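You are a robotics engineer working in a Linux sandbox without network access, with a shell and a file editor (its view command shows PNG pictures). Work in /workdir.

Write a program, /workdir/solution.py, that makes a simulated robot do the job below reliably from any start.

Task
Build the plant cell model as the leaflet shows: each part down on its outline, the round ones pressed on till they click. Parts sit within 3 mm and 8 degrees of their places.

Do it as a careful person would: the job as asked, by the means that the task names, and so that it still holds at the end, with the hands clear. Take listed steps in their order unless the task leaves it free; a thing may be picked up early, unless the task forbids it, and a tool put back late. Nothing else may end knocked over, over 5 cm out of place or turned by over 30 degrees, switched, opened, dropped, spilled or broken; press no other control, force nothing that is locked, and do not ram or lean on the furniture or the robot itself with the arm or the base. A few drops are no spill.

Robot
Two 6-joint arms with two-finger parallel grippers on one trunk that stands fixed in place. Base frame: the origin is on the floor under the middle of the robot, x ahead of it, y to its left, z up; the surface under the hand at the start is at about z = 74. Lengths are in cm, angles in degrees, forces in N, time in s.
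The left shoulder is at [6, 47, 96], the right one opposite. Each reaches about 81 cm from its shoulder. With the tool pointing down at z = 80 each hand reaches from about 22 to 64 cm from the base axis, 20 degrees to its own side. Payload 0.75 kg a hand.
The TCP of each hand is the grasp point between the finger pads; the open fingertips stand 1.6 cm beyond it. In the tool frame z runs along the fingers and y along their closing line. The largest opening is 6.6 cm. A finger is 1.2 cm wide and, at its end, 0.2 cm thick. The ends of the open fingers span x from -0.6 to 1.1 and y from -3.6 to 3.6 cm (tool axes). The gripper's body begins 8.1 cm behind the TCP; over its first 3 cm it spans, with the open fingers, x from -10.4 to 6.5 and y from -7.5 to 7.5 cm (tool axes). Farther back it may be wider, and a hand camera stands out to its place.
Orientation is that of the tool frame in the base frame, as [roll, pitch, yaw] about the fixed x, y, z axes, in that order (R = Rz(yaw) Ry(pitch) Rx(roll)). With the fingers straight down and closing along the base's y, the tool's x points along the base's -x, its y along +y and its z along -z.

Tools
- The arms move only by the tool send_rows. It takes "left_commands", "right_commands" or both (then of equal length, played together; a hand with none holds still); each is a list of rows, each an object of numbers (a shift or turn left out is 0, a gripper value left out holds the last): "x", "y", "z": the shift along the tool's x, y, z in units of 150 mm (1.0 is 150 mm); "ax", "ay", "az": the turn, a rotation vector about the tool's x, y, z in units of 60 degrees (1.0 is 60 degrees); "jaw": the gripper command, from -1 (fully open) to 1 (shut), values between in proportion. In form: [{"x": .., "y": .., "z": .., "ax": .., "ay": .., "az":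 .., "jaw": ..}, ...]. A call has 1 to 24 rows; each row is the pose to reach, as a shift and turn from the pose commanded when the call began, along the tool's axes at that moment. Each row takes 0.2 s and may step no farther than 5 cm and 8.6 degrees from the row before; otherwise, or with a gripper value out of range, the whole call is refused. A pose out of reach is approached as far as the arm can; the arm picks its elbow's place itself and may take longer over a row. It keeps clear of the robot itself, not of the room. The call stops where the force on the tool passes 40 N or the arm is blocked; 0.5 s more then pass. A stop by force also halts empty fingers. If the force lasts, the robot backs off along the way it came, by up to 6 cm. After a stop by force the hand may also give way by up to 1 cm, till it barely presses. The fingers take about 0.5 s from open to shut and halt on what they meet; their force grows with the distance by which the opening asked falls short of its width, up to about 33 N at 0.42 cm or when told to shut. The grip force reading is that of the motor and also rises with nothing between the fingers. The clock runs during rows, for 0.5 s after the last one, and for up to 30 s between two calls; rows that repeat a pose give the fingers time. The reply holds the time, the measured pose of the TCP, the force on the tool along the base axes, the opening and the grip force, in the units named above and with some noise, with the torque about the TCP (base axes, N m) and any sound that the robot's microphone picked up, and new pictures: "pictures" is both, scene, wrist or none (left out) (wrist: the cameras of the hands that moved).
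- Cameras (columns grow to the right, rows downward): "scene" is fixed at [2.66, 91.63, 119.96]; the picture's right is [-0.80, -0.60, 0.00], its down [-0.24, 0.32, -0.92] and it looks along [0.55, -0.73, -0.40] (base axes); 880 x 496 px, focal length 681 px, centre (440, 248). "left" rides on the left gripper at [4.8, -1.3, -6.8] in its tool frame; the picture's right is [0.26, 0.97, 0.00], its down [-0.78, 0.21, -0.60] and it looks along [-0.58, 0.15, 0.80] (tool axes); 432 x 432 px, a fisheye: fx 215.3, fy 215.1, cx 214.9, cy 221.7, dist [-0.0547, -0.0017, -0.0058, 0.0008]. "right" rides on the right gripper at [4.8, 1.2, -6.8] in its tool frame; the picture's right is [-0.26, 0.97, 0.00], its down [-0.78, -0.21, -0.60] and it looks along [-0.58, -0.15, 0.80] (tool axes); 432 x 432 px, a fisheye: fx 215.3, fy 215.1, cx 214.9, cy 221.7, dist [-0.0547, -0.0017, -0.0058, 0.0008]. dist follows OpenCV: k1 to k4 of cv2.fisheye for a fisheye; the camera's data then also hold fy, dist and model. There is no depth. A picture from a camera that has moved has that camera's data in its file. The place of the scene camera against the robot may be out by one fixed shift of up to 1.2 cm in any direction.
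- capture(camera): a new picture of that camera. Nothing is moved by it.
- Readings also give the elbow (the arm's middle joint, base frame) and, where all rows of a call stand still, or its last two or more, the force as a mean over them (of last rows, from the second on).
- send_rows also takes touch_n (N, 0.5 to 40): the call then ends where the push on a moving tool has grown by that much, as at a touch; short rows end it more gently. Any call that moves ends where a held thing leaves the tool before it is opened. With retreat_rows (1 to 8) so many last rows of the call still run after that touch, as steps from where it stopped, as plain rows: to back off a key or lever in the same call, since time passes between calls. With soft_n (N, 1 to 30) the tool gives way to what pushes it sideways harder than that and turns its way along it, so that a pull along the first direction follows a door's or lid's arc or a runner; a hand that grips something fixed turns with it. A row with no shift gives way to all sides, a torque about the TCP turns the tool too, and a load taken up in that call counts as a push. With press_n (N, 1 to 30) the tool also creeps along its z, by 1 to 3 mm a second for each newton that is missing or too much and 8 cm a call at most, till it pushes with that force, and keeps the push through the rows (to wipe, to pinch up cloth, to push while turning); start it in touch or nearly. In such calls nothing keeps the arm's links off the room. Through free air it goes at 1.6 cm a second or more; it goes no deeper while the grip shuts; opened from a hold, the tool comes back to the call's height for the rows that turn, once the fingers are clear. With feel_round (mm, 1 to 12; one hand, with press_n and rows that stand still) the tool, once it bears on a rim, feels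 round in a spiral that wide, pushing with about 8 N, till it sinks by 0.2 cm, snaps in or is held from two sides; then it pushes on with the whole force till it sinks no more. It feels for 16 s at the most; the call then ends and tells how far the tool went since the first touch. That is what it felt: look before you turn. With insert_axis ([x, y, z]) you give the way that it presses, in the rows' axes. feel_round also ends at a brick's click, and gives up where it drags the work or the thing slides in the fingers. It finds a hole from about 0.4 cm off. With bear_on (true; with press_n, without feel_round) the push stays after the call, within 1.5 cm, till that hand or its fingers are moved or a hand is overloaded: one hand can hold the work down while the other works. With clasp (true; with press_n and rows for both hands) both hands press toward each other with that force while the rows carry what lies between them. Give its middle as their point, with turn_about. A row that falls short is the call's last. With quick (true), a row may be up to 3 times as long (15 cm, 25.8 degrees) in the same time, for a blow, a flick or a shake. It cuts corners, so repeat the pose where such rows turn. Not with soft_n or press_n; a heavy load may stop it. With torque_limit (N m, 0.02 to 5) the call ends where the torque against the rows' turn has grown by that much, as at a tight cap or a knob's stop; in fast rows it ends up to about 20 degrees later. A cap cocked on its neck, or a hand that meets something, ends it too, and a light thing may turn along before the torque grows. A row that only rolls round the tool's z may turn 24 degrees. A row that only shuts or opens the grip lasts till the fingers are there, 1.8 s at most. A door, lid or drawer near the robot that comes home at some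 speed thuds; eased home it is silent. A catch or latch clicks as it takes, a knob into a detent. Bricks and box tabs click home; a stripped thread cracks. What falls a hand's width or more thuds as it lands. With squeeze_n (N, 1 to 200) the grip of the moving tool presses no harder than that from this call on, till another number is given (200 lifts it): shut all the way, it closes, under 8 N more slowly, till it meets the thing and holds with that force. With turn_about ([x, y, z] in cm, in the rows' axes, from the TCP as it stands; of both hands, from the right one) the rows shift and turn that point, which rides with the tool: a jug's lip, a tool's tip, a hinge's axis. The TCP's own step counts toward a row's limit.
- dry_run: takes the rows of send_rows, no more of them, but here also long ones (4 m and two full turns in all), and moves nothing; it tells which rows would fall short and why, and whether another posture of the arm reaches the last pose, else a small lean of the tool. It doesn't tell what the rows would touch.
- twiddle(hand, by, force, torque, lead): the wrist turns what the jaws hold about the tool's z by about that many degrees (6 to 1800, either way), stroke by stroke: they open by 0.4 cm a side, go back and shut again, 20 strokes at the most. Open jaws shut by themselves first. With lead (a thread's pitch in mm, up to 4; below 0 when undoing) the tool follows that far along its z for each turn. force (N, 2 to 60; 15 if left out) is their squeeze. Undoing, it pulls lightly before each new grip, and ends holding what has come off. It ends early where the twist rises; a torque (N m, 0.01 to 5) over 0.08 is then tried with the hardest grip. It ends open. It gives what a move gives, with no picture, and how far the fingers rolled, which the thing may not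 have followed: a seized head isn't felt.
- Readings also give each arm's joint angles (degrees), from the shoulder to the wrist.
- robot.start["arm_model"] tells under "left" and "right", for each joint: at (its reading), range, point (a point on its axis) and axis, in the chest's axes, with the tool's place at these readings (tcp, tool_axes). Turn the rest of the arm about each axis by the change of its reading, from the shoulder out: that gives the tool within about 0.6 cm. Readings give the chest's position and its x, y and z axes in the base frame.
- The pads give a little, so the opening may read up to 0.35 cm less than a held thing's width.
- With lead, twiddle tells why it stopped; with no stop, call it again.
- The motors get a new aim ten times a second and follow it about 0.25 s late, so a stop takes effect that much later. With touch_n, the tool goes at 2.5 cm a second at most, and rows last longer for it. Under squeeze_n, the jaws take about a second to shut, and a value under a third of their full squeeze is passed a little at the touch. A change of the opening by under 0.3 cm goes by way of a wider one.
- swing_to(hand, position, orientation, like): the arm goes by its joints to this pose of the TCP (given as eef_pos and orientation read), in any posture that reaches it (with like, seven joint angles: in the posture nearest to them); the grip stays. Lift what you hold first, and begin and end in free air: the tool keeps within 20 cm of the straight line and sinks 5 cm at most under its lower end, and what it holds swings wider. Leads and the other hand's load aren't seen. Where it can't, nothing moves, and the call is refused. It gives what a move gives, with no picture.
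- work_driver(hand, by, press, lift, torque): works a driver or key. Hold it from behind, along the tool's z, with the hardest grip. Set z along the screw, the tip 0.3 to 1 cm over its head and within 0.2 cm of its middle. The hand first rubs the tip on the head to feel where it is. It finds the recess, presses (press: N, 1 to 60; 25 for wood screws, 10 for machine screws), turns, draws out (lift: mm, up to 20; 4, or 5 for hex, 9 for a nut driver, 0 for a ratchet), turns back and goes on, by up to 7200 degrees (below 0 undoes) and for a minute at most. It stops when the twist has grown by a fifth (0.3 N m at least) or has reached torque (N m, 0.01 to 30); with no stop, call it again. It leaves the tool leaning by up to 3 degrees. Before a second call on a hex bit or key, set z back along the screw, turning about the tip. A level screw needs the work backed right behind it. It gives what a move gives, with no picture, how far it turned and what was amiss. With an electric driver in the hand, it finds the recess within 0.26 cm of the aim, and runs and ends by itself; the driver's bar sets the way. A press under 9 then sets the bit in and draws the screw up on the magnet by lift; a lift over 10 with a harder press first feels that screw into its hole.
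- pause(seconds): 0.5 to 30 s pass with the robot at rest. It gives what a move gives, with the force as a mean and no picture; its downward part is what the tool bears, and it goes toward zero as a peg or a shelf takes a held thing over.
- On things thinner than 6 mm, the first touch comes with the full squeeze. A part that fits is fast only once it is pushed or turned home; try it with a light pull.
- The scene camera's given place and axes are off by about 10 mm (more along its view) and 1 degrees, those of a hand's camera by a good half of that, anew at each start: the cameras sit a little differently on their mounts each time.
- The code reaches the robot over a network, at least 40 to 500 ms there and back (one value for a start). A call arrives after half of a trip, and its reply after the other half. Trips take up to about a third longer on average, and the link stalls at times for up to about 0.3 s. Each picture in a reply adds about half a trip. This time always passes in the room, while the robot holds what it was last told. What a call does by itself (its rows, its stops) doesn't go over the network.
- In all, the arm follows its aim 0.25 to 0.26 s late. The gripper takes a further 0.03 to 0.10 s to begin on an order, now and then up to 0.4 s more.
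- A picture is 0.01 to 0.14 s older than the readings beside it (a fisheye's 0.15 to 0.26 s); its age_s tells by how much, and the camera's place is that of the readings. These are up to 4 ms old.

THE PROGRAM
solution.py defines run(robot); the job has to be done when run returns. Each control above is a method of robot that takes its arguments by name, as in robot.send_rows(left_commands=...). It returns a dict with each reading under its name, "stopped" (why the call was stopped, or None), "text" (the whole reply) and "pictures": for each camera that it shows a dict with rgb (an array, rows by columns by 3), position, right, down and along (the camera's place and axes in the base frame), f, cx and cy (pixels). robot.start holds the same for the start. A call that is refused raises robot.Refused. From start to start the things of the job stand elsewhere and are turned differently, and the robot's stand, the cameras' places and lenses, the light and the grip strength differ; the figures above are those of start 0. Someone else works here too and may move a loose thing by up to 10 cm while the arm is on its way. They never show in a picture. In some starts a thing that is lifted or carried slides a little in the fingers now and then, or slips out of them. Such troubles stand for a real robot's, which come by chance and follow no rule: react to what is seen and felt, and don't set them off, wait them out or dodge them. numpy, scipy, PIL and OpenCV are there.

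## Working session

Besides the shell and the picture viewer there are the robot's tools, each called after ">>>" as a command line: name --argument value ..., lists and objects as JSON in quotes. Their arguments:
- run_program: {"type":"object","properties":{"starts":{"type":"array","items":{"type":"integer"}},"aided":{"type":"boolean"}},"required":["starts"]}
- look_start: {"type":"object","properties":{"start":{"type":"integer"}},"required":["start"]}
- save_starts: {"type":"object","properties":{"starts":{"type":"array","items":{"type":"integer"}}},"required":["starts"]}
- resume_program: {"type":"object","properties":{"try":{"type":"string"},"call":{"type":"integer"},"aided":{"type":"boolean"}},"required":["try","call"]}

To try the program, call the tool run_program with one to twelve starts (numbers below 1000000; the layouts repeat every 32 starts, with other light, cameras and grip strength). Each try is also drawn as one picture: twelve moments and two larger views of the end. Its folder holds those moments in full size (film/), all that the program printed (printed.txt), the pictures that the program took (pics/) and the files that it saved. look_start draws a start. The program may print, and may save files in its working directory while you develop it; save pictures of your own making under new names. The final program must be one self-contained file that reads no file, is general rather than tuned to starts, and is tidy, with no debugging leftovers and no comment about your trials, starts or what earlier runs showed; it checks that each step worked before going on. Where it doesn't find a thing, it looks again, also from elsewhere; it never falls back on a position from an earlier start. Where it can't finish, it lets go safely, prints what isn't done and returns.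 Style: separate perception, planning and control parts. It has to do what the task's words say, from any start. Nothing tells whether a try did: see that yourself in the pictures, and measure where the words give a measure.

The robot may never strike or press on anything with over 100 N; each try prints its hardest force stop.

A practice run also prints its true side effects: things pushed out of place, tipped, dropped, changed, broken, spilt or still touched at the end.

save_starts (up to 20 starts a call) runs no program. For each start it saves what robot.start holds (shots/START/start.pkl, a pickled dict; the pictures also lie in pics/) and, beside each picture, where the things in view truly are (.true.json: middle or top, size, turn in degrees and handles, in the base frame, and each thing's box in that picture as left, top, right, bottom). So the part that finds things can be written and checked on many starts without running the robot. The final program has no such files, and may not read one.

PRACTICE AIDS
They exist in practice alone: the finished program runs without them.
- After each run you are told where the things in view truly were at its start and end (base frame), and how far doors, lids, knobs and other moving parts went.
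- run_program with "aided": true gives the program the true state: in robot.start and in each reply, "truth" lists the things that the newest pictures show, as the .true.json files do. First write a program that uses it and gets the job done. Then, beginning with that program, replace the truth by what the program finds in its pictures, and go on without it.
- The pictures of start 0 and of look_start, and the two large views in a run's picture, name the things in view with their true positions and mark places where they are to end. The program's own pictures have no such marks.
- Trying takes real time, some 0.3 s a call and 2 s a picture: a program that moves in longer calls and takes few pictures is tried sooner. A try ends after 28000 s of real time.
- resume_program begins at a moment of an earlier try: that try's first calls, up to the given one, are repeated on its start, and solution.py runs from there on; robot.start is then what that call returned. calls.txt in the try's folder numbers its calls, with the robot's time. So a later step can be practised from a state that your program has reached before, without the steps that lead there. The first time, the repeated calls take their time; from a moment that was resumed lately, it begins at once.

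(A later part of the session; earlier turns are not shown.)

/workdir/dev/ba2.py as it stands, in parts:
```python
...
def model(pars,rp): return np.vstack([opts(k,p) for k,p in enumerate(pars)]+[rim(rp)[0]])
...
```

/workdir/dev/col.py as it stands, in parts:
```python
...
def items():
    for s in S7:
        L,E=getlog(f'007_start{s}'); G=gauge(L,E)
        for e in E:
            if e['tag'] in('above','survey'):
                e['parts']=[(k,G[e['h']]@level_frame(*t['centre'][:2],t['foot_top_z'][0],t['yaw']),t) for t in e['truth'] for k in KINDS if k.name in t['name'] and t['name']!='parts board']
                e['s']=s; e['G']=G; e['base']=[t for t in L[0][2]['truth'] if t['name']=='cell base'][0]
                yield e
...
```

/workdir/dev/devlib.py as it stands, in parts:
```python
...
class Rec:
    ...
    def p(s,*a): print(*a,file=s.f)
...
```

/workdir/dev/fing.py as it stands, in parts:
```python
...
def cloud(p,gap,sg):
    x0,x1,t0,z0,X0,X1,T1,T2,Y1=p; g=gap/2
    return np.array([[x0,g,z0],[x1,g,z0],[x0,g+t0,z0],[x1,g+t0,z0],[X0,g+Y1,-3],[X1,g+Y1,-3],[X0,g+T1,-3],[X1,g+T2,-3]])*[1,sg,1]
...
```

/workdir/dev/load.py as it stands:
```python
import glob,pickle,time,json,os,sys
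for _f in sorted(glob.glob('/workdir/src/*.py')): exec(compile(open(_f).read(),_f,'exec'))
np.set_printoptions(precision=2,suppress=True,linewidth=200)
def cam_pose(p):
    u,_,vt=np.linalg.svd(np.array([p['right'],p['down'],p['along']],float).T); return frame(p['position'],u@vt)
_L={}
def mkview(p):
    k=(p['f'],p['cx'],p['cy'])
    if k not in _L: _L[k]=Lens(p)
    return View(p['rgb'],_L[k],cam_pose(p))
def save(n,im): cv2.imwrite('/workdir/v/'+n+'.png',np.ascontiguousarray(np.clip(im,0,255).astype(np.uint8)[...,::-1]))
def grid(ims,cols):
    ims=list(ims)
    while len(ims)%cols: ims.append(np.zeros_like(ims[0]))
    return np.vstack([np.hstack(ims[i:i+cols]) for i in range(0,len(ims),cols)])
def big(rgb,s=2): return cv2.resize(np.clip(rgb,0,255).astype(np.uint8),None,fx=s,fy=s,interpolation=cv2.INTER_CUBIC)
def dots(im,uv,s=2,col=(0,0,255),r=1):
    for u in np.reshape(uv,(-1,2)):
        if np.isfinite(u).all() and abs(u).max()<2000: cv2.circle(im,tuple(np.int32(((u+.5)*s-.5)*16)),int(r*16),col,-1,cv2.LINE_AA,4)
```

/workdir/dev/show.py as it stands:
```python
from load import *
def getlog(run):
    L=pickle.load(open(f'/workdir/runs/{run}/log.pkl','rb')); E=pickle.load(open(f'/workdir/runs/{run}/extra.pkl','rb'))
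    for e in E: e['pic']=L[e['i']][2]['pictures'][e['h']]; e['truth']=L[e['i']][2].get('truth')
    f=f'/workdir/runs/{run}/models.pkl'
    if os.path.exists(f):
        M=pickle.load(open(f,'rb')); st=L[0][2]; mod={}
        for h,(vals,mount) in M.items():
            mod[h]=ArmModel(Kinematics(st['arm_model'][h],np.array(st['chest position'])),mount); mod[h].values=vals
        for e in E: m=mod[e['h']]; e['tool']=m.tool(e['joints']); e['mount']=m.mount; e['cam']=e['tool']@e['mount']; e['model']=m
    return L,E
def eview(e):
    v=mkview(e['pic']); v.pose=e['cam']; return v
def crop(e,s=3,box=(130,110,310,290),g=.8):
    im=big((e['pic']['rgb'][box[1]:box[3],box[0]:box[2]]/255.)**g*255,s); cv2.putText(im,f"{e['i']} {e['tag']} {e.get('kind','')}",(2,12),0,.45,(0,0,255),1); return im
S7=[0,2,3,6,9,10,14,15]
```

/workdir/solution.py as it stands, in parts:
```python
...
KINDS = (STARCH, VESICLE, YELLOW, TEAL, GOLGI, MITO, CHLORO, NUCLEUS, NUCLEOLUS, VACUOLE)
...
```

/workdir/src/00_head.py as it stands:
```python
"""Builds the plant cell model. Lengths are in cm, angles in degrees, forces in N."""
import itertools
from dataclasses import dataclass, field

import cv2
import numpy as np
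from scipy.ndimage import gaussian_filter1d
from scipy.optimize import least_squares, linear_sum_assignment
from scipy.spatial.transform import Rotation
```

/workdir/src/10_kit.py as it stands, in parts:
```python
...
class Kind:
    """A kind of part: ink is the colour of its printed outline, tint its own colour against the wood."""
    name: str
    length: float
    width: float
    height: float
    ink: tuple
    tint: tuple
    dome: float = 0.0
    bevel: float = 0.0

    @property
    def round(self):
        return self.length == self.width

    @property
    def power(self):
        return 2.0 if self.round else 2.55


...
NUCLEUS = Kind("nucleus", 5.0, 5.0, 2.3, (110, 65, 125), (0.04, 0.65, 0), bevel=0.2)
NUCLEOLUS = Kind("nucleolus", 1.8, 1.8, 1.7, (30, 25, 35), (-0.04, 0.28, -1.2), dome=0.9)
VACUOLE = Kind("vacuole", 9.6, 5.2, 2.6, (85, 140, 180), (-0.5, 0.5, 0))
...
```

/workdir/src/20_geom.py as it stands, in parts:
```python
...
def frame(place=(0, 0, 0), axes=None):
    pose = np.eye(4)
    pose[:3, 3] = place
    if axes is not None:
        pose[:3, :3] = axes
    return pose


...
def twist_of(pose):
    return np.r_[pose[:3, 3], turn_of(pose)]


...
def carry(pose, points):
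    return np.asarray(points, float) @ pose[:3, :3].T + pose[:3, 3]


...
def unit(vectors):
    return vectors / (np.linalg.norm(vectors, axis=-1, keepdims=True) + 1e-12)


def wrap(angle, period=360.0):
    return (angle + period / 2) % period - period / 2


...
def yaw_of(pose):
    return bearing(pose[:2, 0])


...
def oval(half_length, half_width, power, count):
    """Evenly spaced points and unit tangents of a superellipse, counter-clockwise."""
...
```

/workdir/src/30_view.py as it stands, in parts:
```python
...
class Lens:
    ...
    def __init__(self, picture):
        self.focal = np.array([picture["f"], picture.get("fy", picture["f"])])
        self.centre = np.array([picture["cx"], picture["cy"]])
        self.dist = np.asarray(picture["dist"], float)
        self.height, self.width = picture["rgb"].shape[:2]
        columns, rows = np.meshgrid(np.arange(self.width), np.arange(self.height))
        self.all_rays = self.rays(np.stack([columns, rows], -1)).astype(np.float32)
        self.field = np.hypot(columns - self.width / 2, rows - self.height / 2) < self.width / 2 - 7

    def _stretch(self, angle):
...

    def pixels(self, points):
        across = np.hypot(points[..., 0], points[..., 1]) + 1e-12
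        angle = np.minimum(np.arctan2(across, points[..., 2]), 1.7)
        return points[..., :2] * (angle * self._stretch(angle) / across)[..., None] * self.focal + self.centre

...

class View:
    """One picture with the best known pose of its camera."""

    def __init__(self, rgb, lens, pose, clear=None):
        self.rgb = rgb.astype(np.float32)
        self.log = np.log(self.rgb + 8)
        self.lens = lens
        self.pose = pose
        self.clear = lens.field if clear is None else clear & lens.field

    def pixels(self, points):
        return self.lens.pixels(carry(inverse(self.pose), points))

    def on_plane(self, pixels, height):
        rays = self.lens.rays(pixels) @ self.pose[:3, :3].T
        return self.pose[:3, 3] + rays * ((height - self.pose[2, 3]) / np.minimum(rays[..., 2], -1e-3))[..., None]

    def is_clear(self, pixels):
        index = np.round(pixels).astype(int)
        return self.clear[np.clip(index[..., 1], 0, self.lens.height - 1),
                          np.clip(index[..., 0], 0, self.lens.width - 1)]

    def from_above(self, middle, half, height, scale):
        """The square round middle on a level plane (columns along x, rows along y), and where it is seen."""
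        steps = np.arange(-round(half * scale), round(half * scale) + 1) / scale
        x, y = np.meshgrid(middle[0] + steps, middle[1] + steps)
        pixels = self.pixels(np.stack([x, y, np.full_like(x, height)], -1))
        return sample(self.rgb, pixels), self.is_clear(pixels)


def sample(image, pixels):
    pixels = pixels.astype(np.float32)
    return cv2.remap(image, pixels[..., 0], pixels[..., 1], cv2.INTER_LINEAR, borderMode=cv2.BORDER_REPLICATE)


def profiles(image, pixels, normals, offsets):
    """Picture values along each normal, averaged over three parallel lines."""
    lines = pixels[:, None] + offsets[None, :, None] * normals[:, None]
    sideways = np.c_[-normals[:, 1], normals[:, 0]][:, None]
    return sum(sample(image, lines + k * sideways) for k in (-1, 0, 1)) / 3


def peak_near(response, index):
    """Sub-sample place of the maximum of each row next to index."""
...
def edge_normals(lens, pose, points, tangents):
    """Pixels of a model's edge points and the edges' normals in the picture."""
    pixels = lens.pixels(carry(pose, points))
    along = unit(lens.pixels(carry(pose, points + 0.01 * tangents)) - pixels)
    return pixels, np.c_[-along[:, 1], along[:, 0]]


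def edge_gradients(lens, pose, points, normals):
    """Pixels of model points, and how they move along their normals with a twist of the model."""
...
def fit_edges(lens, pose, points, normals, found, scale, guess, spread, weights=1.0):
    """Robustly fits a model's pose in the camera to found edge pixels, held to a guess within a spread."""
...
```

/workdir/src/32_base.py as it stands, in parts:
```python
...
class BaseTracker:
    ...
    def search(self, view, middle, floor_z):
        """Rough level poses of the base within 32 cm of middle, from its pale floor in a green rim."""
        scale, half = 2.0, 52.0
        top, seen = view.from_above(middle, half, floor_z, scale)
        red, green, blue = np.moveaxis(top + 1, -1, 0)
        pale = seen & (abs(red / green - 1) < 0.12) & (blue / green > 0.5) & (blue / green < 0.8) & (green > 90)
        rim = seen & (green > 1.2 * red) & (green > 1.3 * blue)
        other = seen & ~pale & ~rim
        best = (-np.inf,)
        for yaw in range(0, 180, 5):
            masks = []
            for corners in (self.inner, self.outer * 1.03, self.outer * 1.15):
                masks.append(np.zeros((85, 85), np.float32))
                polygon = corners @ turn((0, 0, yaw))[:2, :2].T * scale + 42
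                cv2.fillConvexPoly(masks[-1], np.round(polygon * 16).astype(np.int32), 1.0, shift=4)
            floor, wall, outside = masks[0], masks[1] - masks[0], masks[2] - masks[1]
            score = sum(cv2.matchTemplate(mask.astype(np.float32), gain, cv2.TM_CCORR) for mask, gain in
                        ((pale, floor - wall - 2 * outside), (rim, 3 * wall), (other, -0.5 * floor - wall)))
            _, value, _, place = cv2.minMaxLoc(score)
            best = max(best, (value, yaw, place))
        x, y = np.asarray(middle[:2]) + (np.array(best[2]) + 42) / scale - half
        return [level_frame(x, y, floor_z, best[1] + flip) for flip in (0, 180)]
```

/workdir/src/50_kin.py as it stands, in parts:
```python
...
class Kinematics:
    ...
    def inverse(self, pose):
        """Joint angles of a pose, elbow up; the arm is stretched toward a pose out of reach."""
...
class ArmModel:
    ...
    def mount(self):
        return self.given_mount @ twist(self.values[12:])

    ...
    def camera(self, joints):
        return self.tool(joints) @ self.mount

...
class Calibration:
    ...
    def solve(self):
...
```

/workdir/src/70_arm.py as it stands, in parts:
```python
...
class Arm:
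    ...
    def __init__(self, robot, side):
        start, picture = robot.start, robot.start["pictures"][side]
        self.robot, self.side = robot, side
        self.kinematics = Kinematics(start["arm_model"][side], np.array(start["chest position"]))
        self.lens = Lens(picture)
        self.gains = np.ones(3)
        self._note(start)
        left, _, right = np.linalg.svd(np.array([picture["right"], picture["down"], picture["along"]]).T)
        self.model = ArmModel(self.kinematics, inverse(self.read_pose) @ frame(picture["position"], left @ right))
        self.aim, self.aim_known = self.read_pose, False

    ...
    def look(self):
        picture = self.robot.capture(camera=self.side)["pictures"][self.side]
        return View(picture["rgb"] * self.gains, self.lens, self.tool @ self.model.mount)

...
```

```bash
cd /workdir && python3 - <<'E'
s=open('/workdir/src/30_view.py').read()
a=s.index('class View:'); b=s.index('    def pixels(self, points):\n        return self.lens')
s=s[:a]+'''class Fingers:
    """The two wedge-shaped fingers as a hand's camera sees them."""

    TIP = 1.6
    PAD_MIDDLE = 0.28

    def __init__(self, mount, gap):
        self.mount, self.gap = mount, gap

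    def hide(self, points, margin=0.08):
        """Whether a finger is in front of each point given in the camera's axes."""
        normals = np.array([[0, 0, 1], [-1, 0, 0.36], [1, 0, 0.2], [0, -1, -0.1], [0, 1, 0.44]], np.float32)
        bounds = self.TIP * normals[:, 2] + (0, 0.17, 0.82, -self.gap / 2, self.gap / 2 + 0.18) + margin
        hidden = False
        for side in (1, -1):
            faces = normals * (1, side, 1)
            room = (bounds - faces @ self.mount[:3, 3]).astype(np.float32)
            rate = points @ (faces @ self.mount[:3, :3]).T.astype(np.float32) + 1e-9
            enter = np.where(rate < 0, room / rate, 0).max(-1)
            leave = np.where(rate > 0, room / rate, 1).min(-1)
            hidden = hidden | (np.maximum(enter, 0) < np.minimum(leave, 1))
        return hidden


class View:
    """One picture of a hand's camera, with the best known pose of that camera."""

    WOOD = np.array([0.23, -0.42, 4.75], np.float32)
    FLOOR_TINT = np.array([-0.2, 0.07, 0.3], np.float32)

    def __init__(self, rgb, lens, pose, fingers):
        self.rgb = rgb.astype(np.float32)
        self.log = np.log(self.rgb + 8)
        self.lens, self.pose, self.fingers = lens, pose, fingers
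        self.clear = lens.field & ~fingers.hide(30 * lens.all_rays)
        self.tint = self._tint()

    def _tint(self):
        """Each pixel's redness, blueness and brightness against the wood, whatever the camera's white balance."""
        red, green, blue = np.moveaxis(self.log, -1, 0)
        tint = np.stack([red - green, blue - green, self.log.mean(-1)], -1) - self.WOOD
        ground = tint[::3, ::3][self.clear[::3, ::3]]
        misses = np.vstack([ground, ground - self.FLOOR_TINT])
        cast = np.zeros(3, np.float32)
        for spread in (0.1, 0.07, 0.05, 0.05):
            weights = np.exp(-0.5 * np.square((misses - cast) / (spread, 1.5 * spread, 0.5)).sum(1)) + 1e-9
            cast = (weights @ misses / weights.sum()).astype(np.float32)
        return tint - cast

'''+s[b:]
s=s.replace('''    def from_above(self, middle, half, height, scale):
        """The square round middle on a level plane (columns along x, rows along y), and where it is seen."""
        steps = np.arange(-round(half * scale), round(half * scale) + 1) / scale
        x, y = np.meshgrid(middle[0] + steps, middle[1] + steps)
        pixels = self.pixels(np.stack([x, y, np.full_like(x, height)], -1))
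        return sample(self.rgb, pixels), self.is_clear(pixels)
''','''    def from_above(self, image, points):
        """One of the view's images at a grid of points in the room, and where they are seen."""
        pixels = self.pixels(points)
        return sample(image, pixels), self.is_clear(pixels)


def level_grid(middle, half, height, scale):
    """Points of a level square, scale to the cm: columns run along x, rows along y."""
    steps = np.arange(-round(half * scale), round(half * scale) + 1) / scale
    x, y = np.meshgrid(middle[0] + steps, middle[1] + steps)
    return np.stack([x, y, np.full_like(x, height)], -1)
''')
open('/workdir/src/30_view.py','w').write(s)
s=open('/workdir/src/32_base.py').read()
s=s.replace("view.from_above(middle, half, floor_z, scale)","view.from_above(view.rgb, level_grid(middle, half, floor_z, scale))")
open('/workdir/src/32_base.py','w').write(s)
s=open('/workdir/src/70_arm.py').read()
s=s.replace("View(picture[\"rgb\"] * self.gains, self.lens, self.tool @ self.model.mount)","View(picture[\"rgb\"], self.lens, self.model.camera(self.joints), Fingers(self.model.mount, self.gap))").replace("        self.gains = np.ones(3)\n","")
open('/workdir/src/70_arm.py','w').write(s)
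s=open('/workdir/dev/show.py').read()
s=s.replace("    v=mkview(e['pic']); v.pose=e['cam']; return v","    return View(e['pic']['rgb'],getlens(e['pic']),e['cam'],Fingers(e['mount'],e['gap']))")
open('/workdir/dev/show.py','w').write(s)
s=open('/workdir/dev/load.py').read()
s=s.replace("def mkview(p):","def getlens(p):").replace("    return View(p['rgb'],_L[k],cam_pose(p))","    return _L[k]")
open('/workdir/dev/load.py','w').write(s)
E
cat > src/34_part.py <<'E'
# ======================================================================
# Perception: the parts
# ======================================================================

@dataclass
class PartFit:
    """A part's pose in the camera; support is the share of its visible outline that lies on edges."""
    pose: np.ndarray
    support: float
    hits: int
    information: np.ndarray


class Shape:
    """A part's convex body, with its foot in the plane z = 0, and its outline in pictures."""

    RING = 48

    def __init__(self, kind):
        self.kind = kind
        a, b, top = kind.length / 2, kind.width / 2, kind.height
        if kind.dome:
            slope = np.radians(np.arange(0, 90, 9))
            levels = [(0, 0), *zip(a * (1 - np.cos(slope)), top - kind.dome * (1 - np.sin(slope)))]
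        else:
            levels = [(0, 0), (0, top - kind.bevel), (kind.bevel, top)]
        rings = [oval(a - inset, b - inset, kind.power, self.RING) for inset, _ in levels]
        self.cloud = np.vstack([ring + (0, 0, z) for (ring, _), (_, z) in zip(rings, levels)])
        self.shoulder, self.shoulder_tangents = self.cloud[self.RING:2 * self.RING], rings[1][1]

    def outline(self, pose, count=64):
        """Points and tangents of the silhouette, for a pose in the camera."""
        seen = carry(pose, self.cloud)
        ahead = unit(seen.mean(0))
        across = unit(np.cross(ahead, (0, 1, 0.01)))
        flat = np.c_[seen @ across, seen @ np.cross(ahead, across)] / np.maximum(seen @ ahead, 0.1)[:, None]
        hull = cv2.convexHull(flat.astype(np.float32), returnPoints=False)[:, 0]
        hull = np.r_[hull, hull[0]]
        along = np.r_[0, np.cumsum(np.linalg.norm(np.diff(flat[hull], axis=0), axis=1))]
        marks = np.linspace(0, along[-1], count, endpoint=False)
        points = np.stack([np.interp(marks, along, column) for column in self.cloud[hull].T], 1)
        return points, unit(np.roll(points, -1, 0) - np.roll(points, 1, 0))

    def crease(self, pose):
        """The stretch of a flat top's edge that lies inside the silhouette."""
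        sight = unit(inverse(pose)[:3, 3] - self.shoulder)
        facing = (sight * np.cross(self.shoulder_tangents, (0, 0, 1))).sum(1) > 0.2
        use = facing & (sight[:, 2] > 0.2) & (self.kind.dome == 0)
        return self.shoulder[use], self.shoulder_tangents[use]

    def _profiles(self, view, pose, points, tangents, reach):
        pixels, normals = edge_normals(view.lens, pose, points, tangents)
        middle = view.lens.pixels(carry(pose, (0, 0, points[:, 2].mean())))
        normals *= np.sign(((pixels - middle) * normals).sum(1))[:, None]
        offsets = np.arange(-reach - 3, reach + 3.1, 0.5)
        steepness = gaussian_filter1d(profiles(view.rgb, pixels, normals, offsets), 1.5, 1, 1)
        tint = uniform_filter1d(profiles(view.tint, pixels, normals, offsets), 3, 1)
        inner, outer = np.roll(tint, 4, 1), np.roll(tint, -4, 1)
        return pixels, normals, offsets, np.linalg.norm(steepness, axis=2), inner, outer

    def _colour_step(self, inner, outer):
        """How far the colour steps from the outside's toward this part's own, as a share of the whole way."""
        weights = np.array([1, 1, 0.35 if self.kind.tint[2] else 0])
        wanted, step = (self.kind.tint - outer) * weights, (inner - outer) * weights
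        size = np.maximum(np.linalg.norm(wanted, axis=-1), 0.15)
        along = (step * unit(wanted)).sum(-1)
        across = np.sqrt(np.maximum(np.square(step).sum(-1) - along ** 2, 0))
        return (along - 0.5 * across) / size

    def _edges(self, view, pose, reach, by_colour):
        """Outline points with their normals and the edge pixels found for them, and which of them count."""
        points, tangents = self.outline(pose)
        pixels, normals, offsets, steepness, inner, outer = self._profiles(view, pose, points, tangents, reach)
        step = self._colour_step(inner, outer)
        strength = steepness / (steepness + 4)
        score = strength * (np.clip(step, 0, 0.7) + (0 if by_colour else 0.3))
        index, rows = score[:, 6:-6].argmax(1) + 6, np.arange(len(points))
        coloured = step[rows, index] > 0.15
        place = peak_near(steepness, index)
        sharp = steepness[rows, np.round(place).astype(int)] > 1.2
        found = pixels + (offsets[0] + 0.5 * place)[:, None] * normals
        inside = np.linalg.norm(pixels - view.lens.size / 2, axis=1) < view.lens.radius
        use = inside & ~view.fingers.hide(carry(pose, points)) & sharp & (coloured | (not by_colour))
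        return points[use], normals[use], found[use], (coloured & view.is_clear(pixels))[use], view.is_clear(pixels).sum()

    def _crease_edges(self, view, pose, reach):
        points, tangents = self.crease(pose)
        if len(points) < 3:
            return np.zeros((0, 3)), np.zeros((0, 2)), np.zeros((0, 2))
        pixels, normals, offsets, steepness, inner, outer = self._profiles(view, pose, points, tangents, reach)
        score = steepness * (inner[..., 2] - outer[..., 2] > 0.15)
        index = score[:, 6:-6].argmax(1) + 6
        found = pixels + (offsets[0] + 0.5 * peak_near(steepness, index))[:, None] * normals
        use = (score[np.arange(len(points)), index] > 1.2) & ~view.fingers.hide(carry(pose, points))
        return points[use], normals[use], found[use]

    def fit(self, view, guess, spread, slack=0.6, start=None):
        """Refines a pose in the camera that is out by up to slack, held to the guess within a spread."""
        pose = guess if start is None else start
        widest = np.clip(slack * view.lens.focal[0] / np.linalg.norm(pose[:3, 3]), 3, 16)
        for reach in (widest, 0.7 * widest, max(0.45 * widest, 2.5), 2.0, 1.5):
            fine, reach = reach <= 2, round(2 * reach) / 2
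            *edges, coloured, visible = self._edges(view, pose, reach, by_colour=not fine)
            if fine:
                edges = [np.vstack(pair) for pair in zip(edges, self._crease_edges(view, pose, reach))]
            pose, misses, information = fit_edges(view.lens, pose, *edges, reach / 2.2, guess, spread)
        hits = int((coloured & (abs(misses[:len(coloured)]) < 1.0)).sum())
        return PartFit(pose, hits / max(visible, 16), hits, information)


SHAPES = {kind: Shape(kind) for kind in KINDS}


E
sed -i 's/from scipy.ndimage import gaussian_filter1d/from scipy.ndimage import gaussian_filter1d, uniform_filter1d/' src/00_head.py
python3 - <<'E'
s=open('/workdir/src/30_view.py').read()
s=s.replace("        self.field = np.hypot(columns - self.width / 2, rows - self.height / 2) < self.width / 2 - 7\n","        self.size, self.radius = np.array([self.width, self.height]), self.width / 2 - 7\n        self.field = np.hypot(columns - self.width / 2, rows - self.height / 2) < self.radius\n")
open('/workdir/src/30_view.py','w').write(s)
E
cat >> dev/show.py <<'E'
K={k.name:k for k in KINDS}
def overlay(v,sh,pose,size=190,txt='',g=.75,pose2=None):
    P=sh.outline(pose)[0]; px=v.lens.pixels(carry(pose,P)); c=(px.max(0)+px.min(0))/2; r=int((px.max(0)-px.min(0)).max()/2*1.25+5)
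    o=np.round(c).astype(int)-r; im=cv2.getRectSubPix(v.rgb,(2*r+1,2*r+1),tuple(map(float,o+r))); s=size/(2*r+1)
    im=cv2.resize(((np.clip(im,0,255)/255)**g*255).astype(np.uint8),(size,size),interpolation=cv2.INTER_CUBIC)
    if pose2 is not None: dots(im,v.lens.pixels(carry(pose2,sh.outline(pose2)[0][::2]))-o,s,(255,0,255),.6)
    dots(im,px[::2]-o,s,(0,255,255),.8); cr=sh.crease(pose)[0]
    if len(cr): dots(im,v.lens.pixels(carry(pose,cr[::2]))-o,s,(255,255,255),.6)
    cv2.putText(im,txt,(1,11),0,.4,(255,255,255),1); return im
E
cd dev && cat > p1.py <<'E'
from show import *
EE=pickle.load(open('items.pkl','rb')); R={n:[] for n in K}; ims={n:{} for n in K}
t0=time.time()
for e in EE:
    if e['tag']!='above': continue
    v=eview(e)
    for n,P,t in e['parts']:
        if n!=e['kind'] or np.linalg.norm(P[:2,3]-e['tool'][:2,3])>2: continue
        sh=SHAPES[K[n]]; f=sh.fit(v,inverse(v.pose)@P,(1,1,.5,.2,.2,10)); d=twist_of(inverse(P)@v.pose@f.pose); R[n].append([*d[[0,1,2,5]],f.support])
        ims[n][e['s']]=overlay(v,sh,f.pose,txt=f"{e['s']} z{d[2]:.2f} s{f.support:.2f}")
for n in K: r=np.array(R[n]); print(f'{n:18}',len(r),'mean',r.mean(0),'sd',r.std(0),'min sup',r[:,4].min().round(2))
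save('a',np.vstack([np.hstack([ims[n].get(s,np.zeros((190,190,3),np.uint8)) for n in K]) for s in S7])); print(time.time()-t0)
E
python3 p1.py
```

```text
starch grain       8 mean [-0.03 -0.3  -0.37 -0.32  0.73] sd [0.27 0.31 0.24 6.96 0.08] min sup 0.62
vesicle            16 mean [-0.09 -0.02 -0.   -0.44  0.89] sd [0.28 0.23 0.17 3.35 0.27] min sup 0.17
yellow reticulum   7 mean [ 0.16  0.05 -0.29 -0.34  0.92] sd [0.31 0.36 0.03 0.8  0.04] min sup 0.83
teal reticulum     8 mean [ 0.15  0.07 -0.44 -1.36  0.93] sd [0.49 0.42 0.29 1.15 0.05] min sup 0.83
golgi body         8 mean [ 0.03  0.02 -0.25  1.38  0.74] sd [0.28 0.24 0.17 1.26 0.17] min sup 0.3
mitochondrion      24 mean [ 0.01 -0.04 -0.25  0.93  0.72] sd [0.33 0.28 0.25 3.02 0.29] min sup 0.06
chloroplast        23 mean [-0.02  0.09 -0.33  0.72  0.91] sd [0.33 0.31 0.2  2.24 0.18] min sup 0.12
nucleus            7 mean [ 0.14 -0.   -0.39 -2.23  0.76] sd [0.37 0.51 0.14 4.89 0.22] min sup 0.41
nucleolus          8 mean [-0.04 -0.12 -0.05 -0.13  0.78] sd [0.25 0.23 0.22 3.14 0.26] min sup 0.14
vacuole            7 mean [ 0.12  0.05 -0.44  0.2   0.83] sd [0.24 0.32 0.27 0.67 0.18] min sup 0.61
13.053119897842407
```

View /workdir/v/a.png

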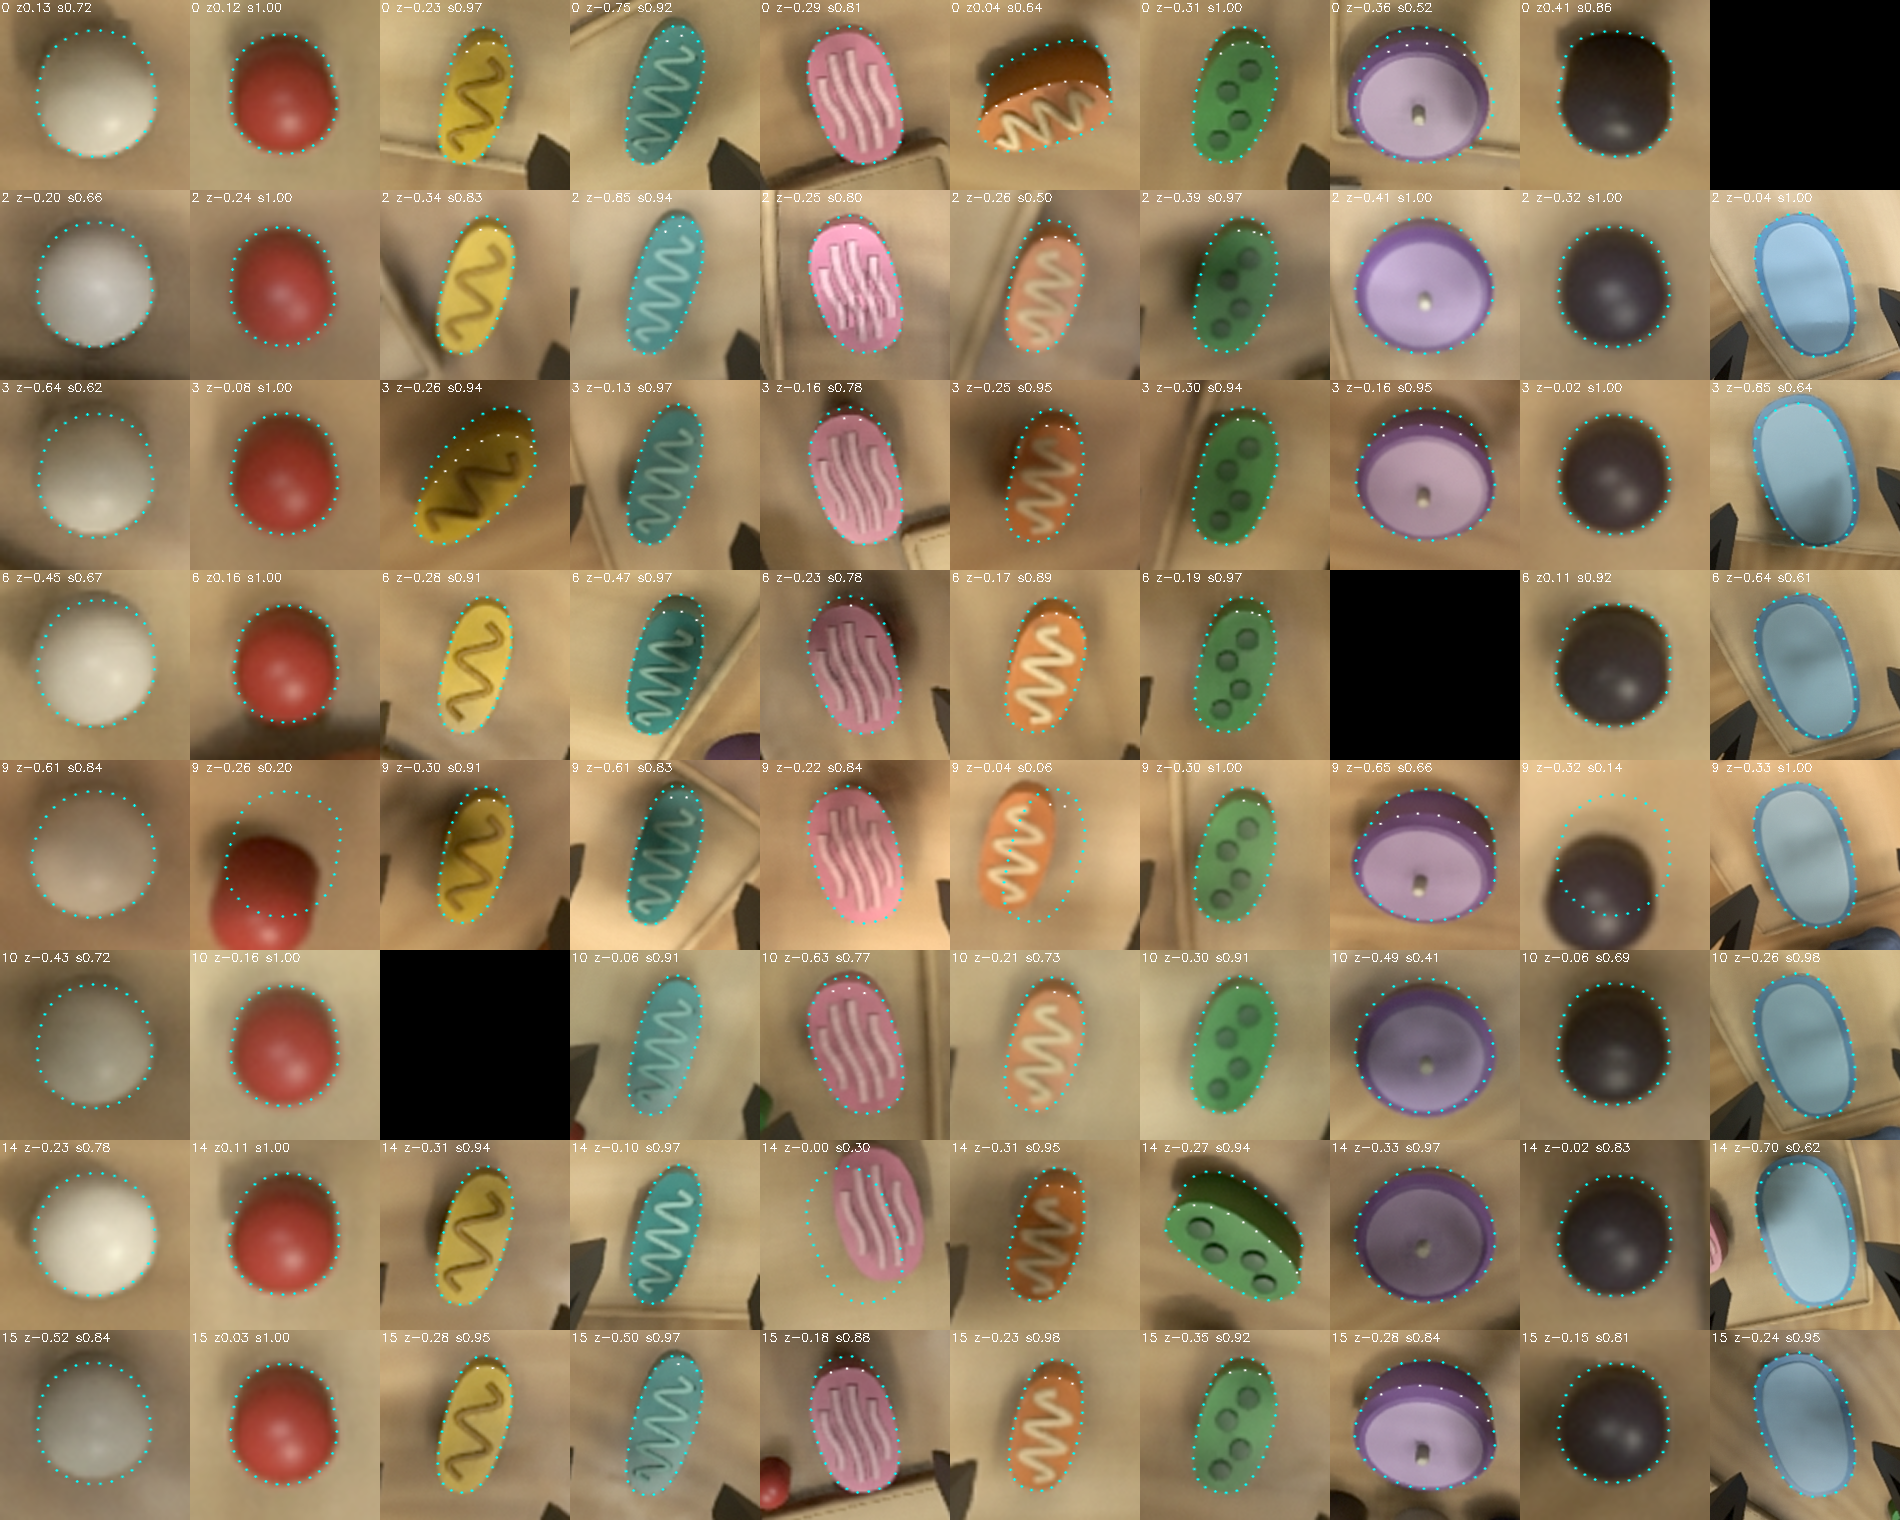

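```bash
cd /workdir/dev && cat > p2.py <<'E'
from show import *
import dataclasses
EE=pickle.load(open('items.pkl','rb')); D={n:[] for n in K}
for e in EE:
    if e['tag']!='above': continue
    v=eview(e)
    for n,P,t in e['parts']:
        if np.linalg.norm(P[:3,3]-v.pose[:3,3])>19 or not v.is_clear(v.pixels(P[:3,3])): continue
        sh=SHAPES[K[n]]; g=inverse(v.pose)@P; f=sh.fit(v,g,(1,1,.5,.2,.2,10),slack=1.)
        if f.support>.6 and f.hits>30:
            v2=View.__new__(View); v2.__dict__=dict(v.__dict__); v2.log=None; D[n].append([v2,g,f.pose])
def build(k,p):
    sh=Shape.__new__(Shape); sh.kind=k; a,b,top,bi,bz,pw=p
    if k.round: b=a; pw=2
    def ring(a,b):
        t=np.linspace(0,2*np.pi,48,endpoint=False); c,s=np.cos(t),np.sin(t); r=(abs(c)**pw+abs(s)**pw)**(-1/pw); return np.c_[a*r*c,b*r*s,0*c]
    if k.dome: sl=np.radians(np.arange(0,90,9)); lv=[(0,0),*zip(a*(1-np.cos(sl)),top-bz*(1-np.sin(sl)))]
    else: lv=[(0,0),(0,top-bz),(bi,top)]
    sh.cloud=np.vstack([ring(a-i,b-i)+(0,0,z) for i,z in lv]); sh.shoulder=sh.cloud[48:96]; sh.shoulder_tangents=unit(np.roll(sh.shoulder,-1,0)-np.roll(sh.shoulder,1,0)); return sh
for n,k in K.items():
    p0=np.array([k.length/2,k.width/2,k.height,.1 if not k.dome else 0,k.dome or .12,2.55]); p=p0.copy(); sp=np.array([.02,.02,.15,.15,.3,.2])
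    for it in range(5):
        sh=build(k,p); N=np.diag(sp**-2.); rhs=(p0-p)/sp**2; allm=[]; zs=[]
        shs=[build(k,p+1e-3*d) for d in np.eye(6)]
        for d in D[n]:
            v,g,pose=d; spread=np.array([1,1,.15,.2,.2,10]); f=sh.fit(v,g,spread,slack=.1,start=pose); d[2]=pose=f.pose; zs.append(twist_of(inverse(g)@pose)[2])
            P,nr,fd,_,_=sh._edges(v,pose,1.5,False); Pc,nc,fc=sh._crease_edges(v,pose,1.5)
            def dist(s):
                o=v.lens.pixels(carry(pose,s.outline(pose,400)[0])); i=np.linalg.norm(fd[:,None]-o,axis=2).argmin(1); r=((fd-o[i])*nr).sum(1)
                if len(Pc): j=np.linalg.norm(Pc[:,None]-sh.shoulder,axis=2).argmin(1); r=np.r_[r,((fc-v.lens.pixels(carry(pose,s.shoulder[j])))*nc).sum(1)]
                return r
            r=dist(sh); Js=np.stack([(r-dist(s))*1e3 for s in shs],1); Js=np.clip(Js,-60,60); Jp=edge_gradients(v.lens,pose,np.vstack([P,Pc]),np.vstack([nr,nc]))[1]
            w=1/(1+(r/.6)**2)**2/.6**2; A=Jp.T@(Jp*w[:,None])+np.diag(spread**-2.); Bm=Js.T@(Jp*w[:,None]); gp=Jp.T@(w*r)+twist_of(inverse(pose)@g)/spread**2
            N=N+Js.T@(Js*w[:,None])-Bm@np.linalg.solve(A,Bm.T); rhs=rhs+Js.T@(w*r)-Bm@np.linalg.solve(A,gp); allm+=list(r)
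        p=p+np.linalg.solve(N,rhs); p[3:5]=np.maximum(p[3:5],.01)
    print(f'{n:18}',len(D[n]),'2a,2b,top,bi,bz,pw',np.round(p*[2,2,1,1,1,1],3).tolist(),'+-',np.sqrt(np.diag(np.linalg.inv(N))),'res',np.median(np.abs(allm)).round(2),'z',np.mean(zs).round(2),np.std(zs).round(2),flush=True)
E
time python3 p2.py
```

```text
starch grain       11 2a,2b,top,bi,bz,pw [2.161, 2.2, 2.062, 0.01, 1.07, 2.55] +- [0.01 0.02 0.02 0.15 0.02 0.2 ] res 0.5 z 0.01 0.06
vesicle            33 2a,2b,top,bi,bz,pw [1.565, 1.6, 1.853, 0.01, 0.727, 2.55] +- [0.   0.02 0.01 0.15 0.01 0.2 ] res 0.09 z 0.01 0.06
yellow reticulum   16 2a,2b,top,bi,bz,pw [4.38, 1.909, 1.734, 0.101, 0.147, 2.536] +- [0.01 0.   0.01 0.01 0.01 0.02] res 0.14 z -0.01 0.04
teal reticulum     13 2a,2b,top,bi,bz,pw [5.656, 2.181, 1.781, 0.095, 0.119, 2.548] +- [0.   0.   0.01 0.02 0.01 0.02] res 0.13 z -0.04 0.16
golgi body         10 2a,2b,top,bi,bz,pw [4.68, 2.688, 1.791, 0.061, 0.108, 2.552] +- [0.01 0.   0.01 0.01 0.01 0.02] res 0.14 z -0.0 0.07
mitochondrion      25 2a,2b,top,bi,bz,pw [3.309, 1.707, 1.72, 0.109, 0.128, 2.532] +- [0.   0.   0.01 0.01 0.01 0.01] res 0.12 z 0.0 0.06
chloroplast        40 2a,2b,top,bi,bz,pw [3.978, 2.096, 1.736, 0.14, 0.145, 2.562] +- [0.   0.   0.   0.01 0.   0.01] res 0.09 z -0.01 0.08
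nucleus            8 2a,2b,top,bi,bz,pw [4.919, 5.0, 2.229, 0.12, 0.154, 2.55] +- [0.01 0.02 0.01 0.01 0.01 0.2 ] res 0.27 z -0.1 0.05
nucleolus          14 2a,2b,top,bi,bz,pw [1.74, 1.8, 1.771, 0.01, 0.825, 2.55] +- [0.   0.02 0.01 0.15 0.01 0.2 ] res 0.12 z 0.03 0.09
vacuole            11 2a,2b,top,bi,bz,pw [9.566, 5.193, 2.583, 0.109, 0.123, 2.563] +- [0.01 0.   0.   0.01 0.   0.01] res 0.13 z -0.09 0.08
real	0m53.962s
user	0m50.065s
sys	0m4.062s
```

```bash
cd /workdir && python3 - <<'E'
import re
s=open('/workdir/src/10_kit.py').read()
for n,h,extra in [('STARCH',2.04,', dome=1.05'),('VESICLE',1.84,', dome=0.73'),('YELLOW',1.73,''),('TEAL',1.79,''),('GOLGI',1.8,''),('MITO',1.72,''),('CHLORO',1.72,''),('NUCLEUS',2.2,''),('NUCLEOLUS',1.76,', dome=0.82'),('VACUOLE',2.57,'')]:
    s=re.sub(r'(?m)^('+n+r' = Kind\("[^"]+", [\d.]+, [\d.]+, )[\d.]+(, \([^)]*\), \([^)]*\)).*$',lambda m:f'{m[1]}{h}{m[2]}{extra})',s)
s=s.replace("    bevel: float = 0.0\n","")
open('/workdir/src/10_kit.py','w').write(s)
s=open('/workdir/src/34_part.py').read()
s=s.replace("    RING = 48\n","    RING = 48\n    BEVEL = 0.12\n").replace("kind.bevel","self.BEVEL")
s=s.replace("        a, b, top = kind.length / 2, kind.width / 2, kind.height\n","        facets = 0.98 if kind.round else 0.997\n        a, b, top = facets * kind.length / 2, facets * kind.width / 2, kind.height\n")
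open('/workdir/src/34_part.py','w').write(s)
E
cd dev && python3 p1.py && cat > p3.py <<'E'
from show import *
L,E=getlog('006_start11'); ims=[]; 
for n in ['teal reticulum','nucleolus','yellow reticulum','mitochondrion','vesicle','golgi body','vacuole']:
    sh=SHAPES[K[n]]; row=[]; es=[e for e in E if e.get('kind')==n]; prev=None
    for tag in('around','gripped','hover','down'):
        e=[e for e in es if e['tag']==tag][0]; v=eview(e)
        g=inverse(v.pose)@e['P'] if prev is None else prev
        f=sh.fit(v,g,(.5,.3,.3,.3,.3 if tag in('around','gripped') else 2,5),slack=.5); prev=f.pose; H=e['mount']@f.pose
        d=twist_of(H@frame(axes=np.diag([-1,1,-1.]))); yaw=wrap(yaw_of(H),180)
        print(n,tag,H[:3,3],'pitch',np.degrees(H[:2,2]).round(1),'yaw',round(yaw,1),f.support.__round__(2),f.hits,'sd',np.sqrt(np.diag(np.linalg.inv(f.information))))
        row.append(overlay(v,sh,f.pose,size=260,txt=tag,g=.6))
    ims.append(np.vstack(row))
save('a',np.hstack(ims))
E
python3 p3.py
```

```text
starch grain       8 mean [-0.02 -0.29 -0.32 -1.37  0.72] sd [0.28 0.3  0.27 6.42 0.07] min sup 0.61
vesicle            16 mean [-0.06 -0.02 -0.    0.    0.9 ] sd [0.3  0.22 0.16 0.8  0.27] min sup 0.19
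yellow reticulum   7 mean [ 0.09  0.03 -0.11 -0.55  0.93] sd [0.35 0.35 0.25 1.62 0.03] min sup 0.88
teal reticulum     8 mean [ 0.14  0.07 -0.26 -1.33  0.93] sd [0.51 0.42 0.29 1.15 0.04] min sup 0.86
golgi body         8 mean [ 0.08  0.01 -0.2   1.86  0.75] sd [0.29 0.25 0.15 1.57 0.17] min sup 0.3
mitochondrion      24 mean [ 0.05 -0.08 -0.12 -0.49  0.75] sd [0.37 0.28 0.32 3.54 0.25] min sup 0.11
chloroplast        23 mean [-0.03  0.09 -0.17  0.82  0.88] sd [0.35 0.33 0.31 2.13 0.19] min sup 0.06
nucleus            7 mean [ 0.11 -0.01 -0.24 -1.27  0.74] sd [0.33 0.51 0.21 3.04 0.2 ] min sup 0.48
nucleolus          8 mean [-0.04 -0.1  -0.11 -0.52  0.78] sd [0.27 0.17 0.17 0.99 0.27] min sup 0.12
vacuole            7 mean [ 0.11  0.06 -0.25  0.2   0.83] sd [0.24 0.31 0.27 0.69 0.18] min sup 0.61
13.301587104797363
teal reticulum around [-0.04  0.04  1.65] pitch [ 0.  -0.3] yaw -0.7 0.84 54 sd [0.01 0.01 0.02 0.26 0.29 0.19]
teal reticulum gripped [-0.04  0.01  1.64] pitch [ 0.1 -0.2] yaw -0.8 0.8 35 sd [0.01 0.01 0.02 0.26 0.29 0.19]
teal reticulum hover [-0.07  0.01  1.67] pitch [ 0.5 -0.1] yaw -0.5 0.77 33 sd [0.01 0.01 0.02 0.28 0.9  0.21]
teal reticulum down [-0.04  0.01  1.65] pitch [ 1.1 -0. ] yaw -0.5 0.82 37 sd [0.02 0.01 0.02 0.27 0.8  0.21]
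nucleolus around [-0.65  0.07  1.66] pitch [0. 0.] yaw 10.3 0.59 38 sd [0.02 0.01 0.03 0.29 0.3  4.87]
nucleolus gripped [-0.63 -0.01  1.56] pitch [0. 0.] yaw 10.5 0.56 19 sd [0.03 0.02 0.04 0.3  0.3  4.98]
nucleolus hover [-0.83 -0.01  1.72] pitch [-0.1  0. ] yaw 10.5 0.97 31 sd [0.03 0.02 0.05 0.3  1.89 4.97]
nucleolus down [-0.85 -0.01  1.71] pitch [-0.2 -0. ] yaw 10.5 0.94 29 sd [0.03 0.02 0.05 0.3  1.89 4.97]
yellow reticulum around [-0.24  0.23  1.55] pitch [ 0.2 -0.4] yaw -0.2 0.97 62 sd [0.01 0.01 0.02 0.24 0.25 0.26]
yellow reticulum gripped [-0.25  0.01  1.56] pitch [ 0.2 -0.3] yaw 0.3 0.97 38 sd [0.01 0.01 0.02 0.27 0.29 0.29]
yellow reticulum hover [-0.22  0.01  1.53] pitch [ 0.4 -0.3] yaw 0.3 0.72 28 sd [0.02 0.01 0.03 0.26 1.16 0.27]
yellow reticulum down [-0.08 -0.01  1.44] pitch [ 2.8 -0.3] yaw 0.3 0.71 27 sd [0.02 0.01 0.03 0.29 1.2  0.36]
mitochondrion around [0.13 0.5  2.15] pitch [-0.  -0.2] yaw -1.0 0.17 11 sd [0.03 0.01 0.04 0.29 0.3  0.93]
mitochondrion gripped [0.33 0.34 2.16] pitch [-0.  -0.3] yaw -1.2 0.12 6 sd [0.02 0.01 0.04 0.29 0.3  0.86]
mitochondrion hover [0.24 0.11 2.22] pitch [-0.8 -0.2] yaw -1.7 0.49 19 sd [0.03 0.02 0.05 0.29 1.02 1.21]
mitochondrion down [ 0.46 -0.21  1.95] pitch [-1.6 -0.2] yaw -2.7 0.45 17 sd [0.03 0.01 0.04 0.29 1.09 0.8 ]
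vesicle around [-0.2   0.06  1.74] pitch [0.3 0.1] yaw -65.4 1.0 64 sd [0.01 0.02 0.03 0.3  0.28 4.72]
vesicle gripped [-0.2   0.01  1.73] pitch [0.3 0. ] yaw -65.3 0.97 33 sd [0.01 0.03 0.03 0.3  0.3  4.94]
vesicle hover [-0.2   0.01  1.72] pitch [ 0.3 -0.1] yaw -65.3 0.91 31 sd [0.02 0.03 0.04 0.3  1.45 4.96]
vesicle down [0.1  0.1  1.42] pitch [0.  0.5] yaw -65.9 0.73 24 sd [0.01 0.03 0.04 0.3  0.96 4.84]
golgi body around [-0.09  0.18  1.8 ] pitch [ 0.1 -0.1] yaw -0.8 0.94 60 sd [0.01 0.01 0.02 0.25 0.22 0.33]
golgi body gripped [-0.11  0.01  1.8 ] pitch [ 0.1 -0.1] yaw -0.5 0.93 39 sd [0.01 0.01 0.02 0.25 0.22 0.34]
golgi body hover [-0.09  0.01  1.8 ] pitch [ 0.5 -0.2] yaw -0.7 0.88 37 sd [0.02 0.01 0.02 0.27 0.99 0.37]
golgi body down [-0.09  0.01  1.81] pitch [ 0.2 -0.3] yaw -0.6 1.0 42 sd [0.02 0.01 0.02 0.26 0.92 0.35]
vacuole around [0.18 0.09 2.09] pitch [-0.7  0.3] yaw -0.1 1.0 58 sd [0.01 0.01 0.01 0.29 0.18 0.19]
vacuole gripped [0.14 0.01 2.08] pitch [-0.7  0.3] yaw -0.2 0.96 51 sd [0.01 0.01 0.01 0.28 0.18 0.19]
vacuole hover [0.13 0.01 2.09] pitch [-0.7  0.4] yaw -0.1 0.98 52 sd [0.01 0.01 0.01 0.28 0.22 0.2 ]
vacuole down [0.15 0.01 2.1 ] pitch [-0.2  0.4] yaw -0.2 0.87 46 sd [0.01 0.01 0.01 0.29 0.26 0.21]
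```

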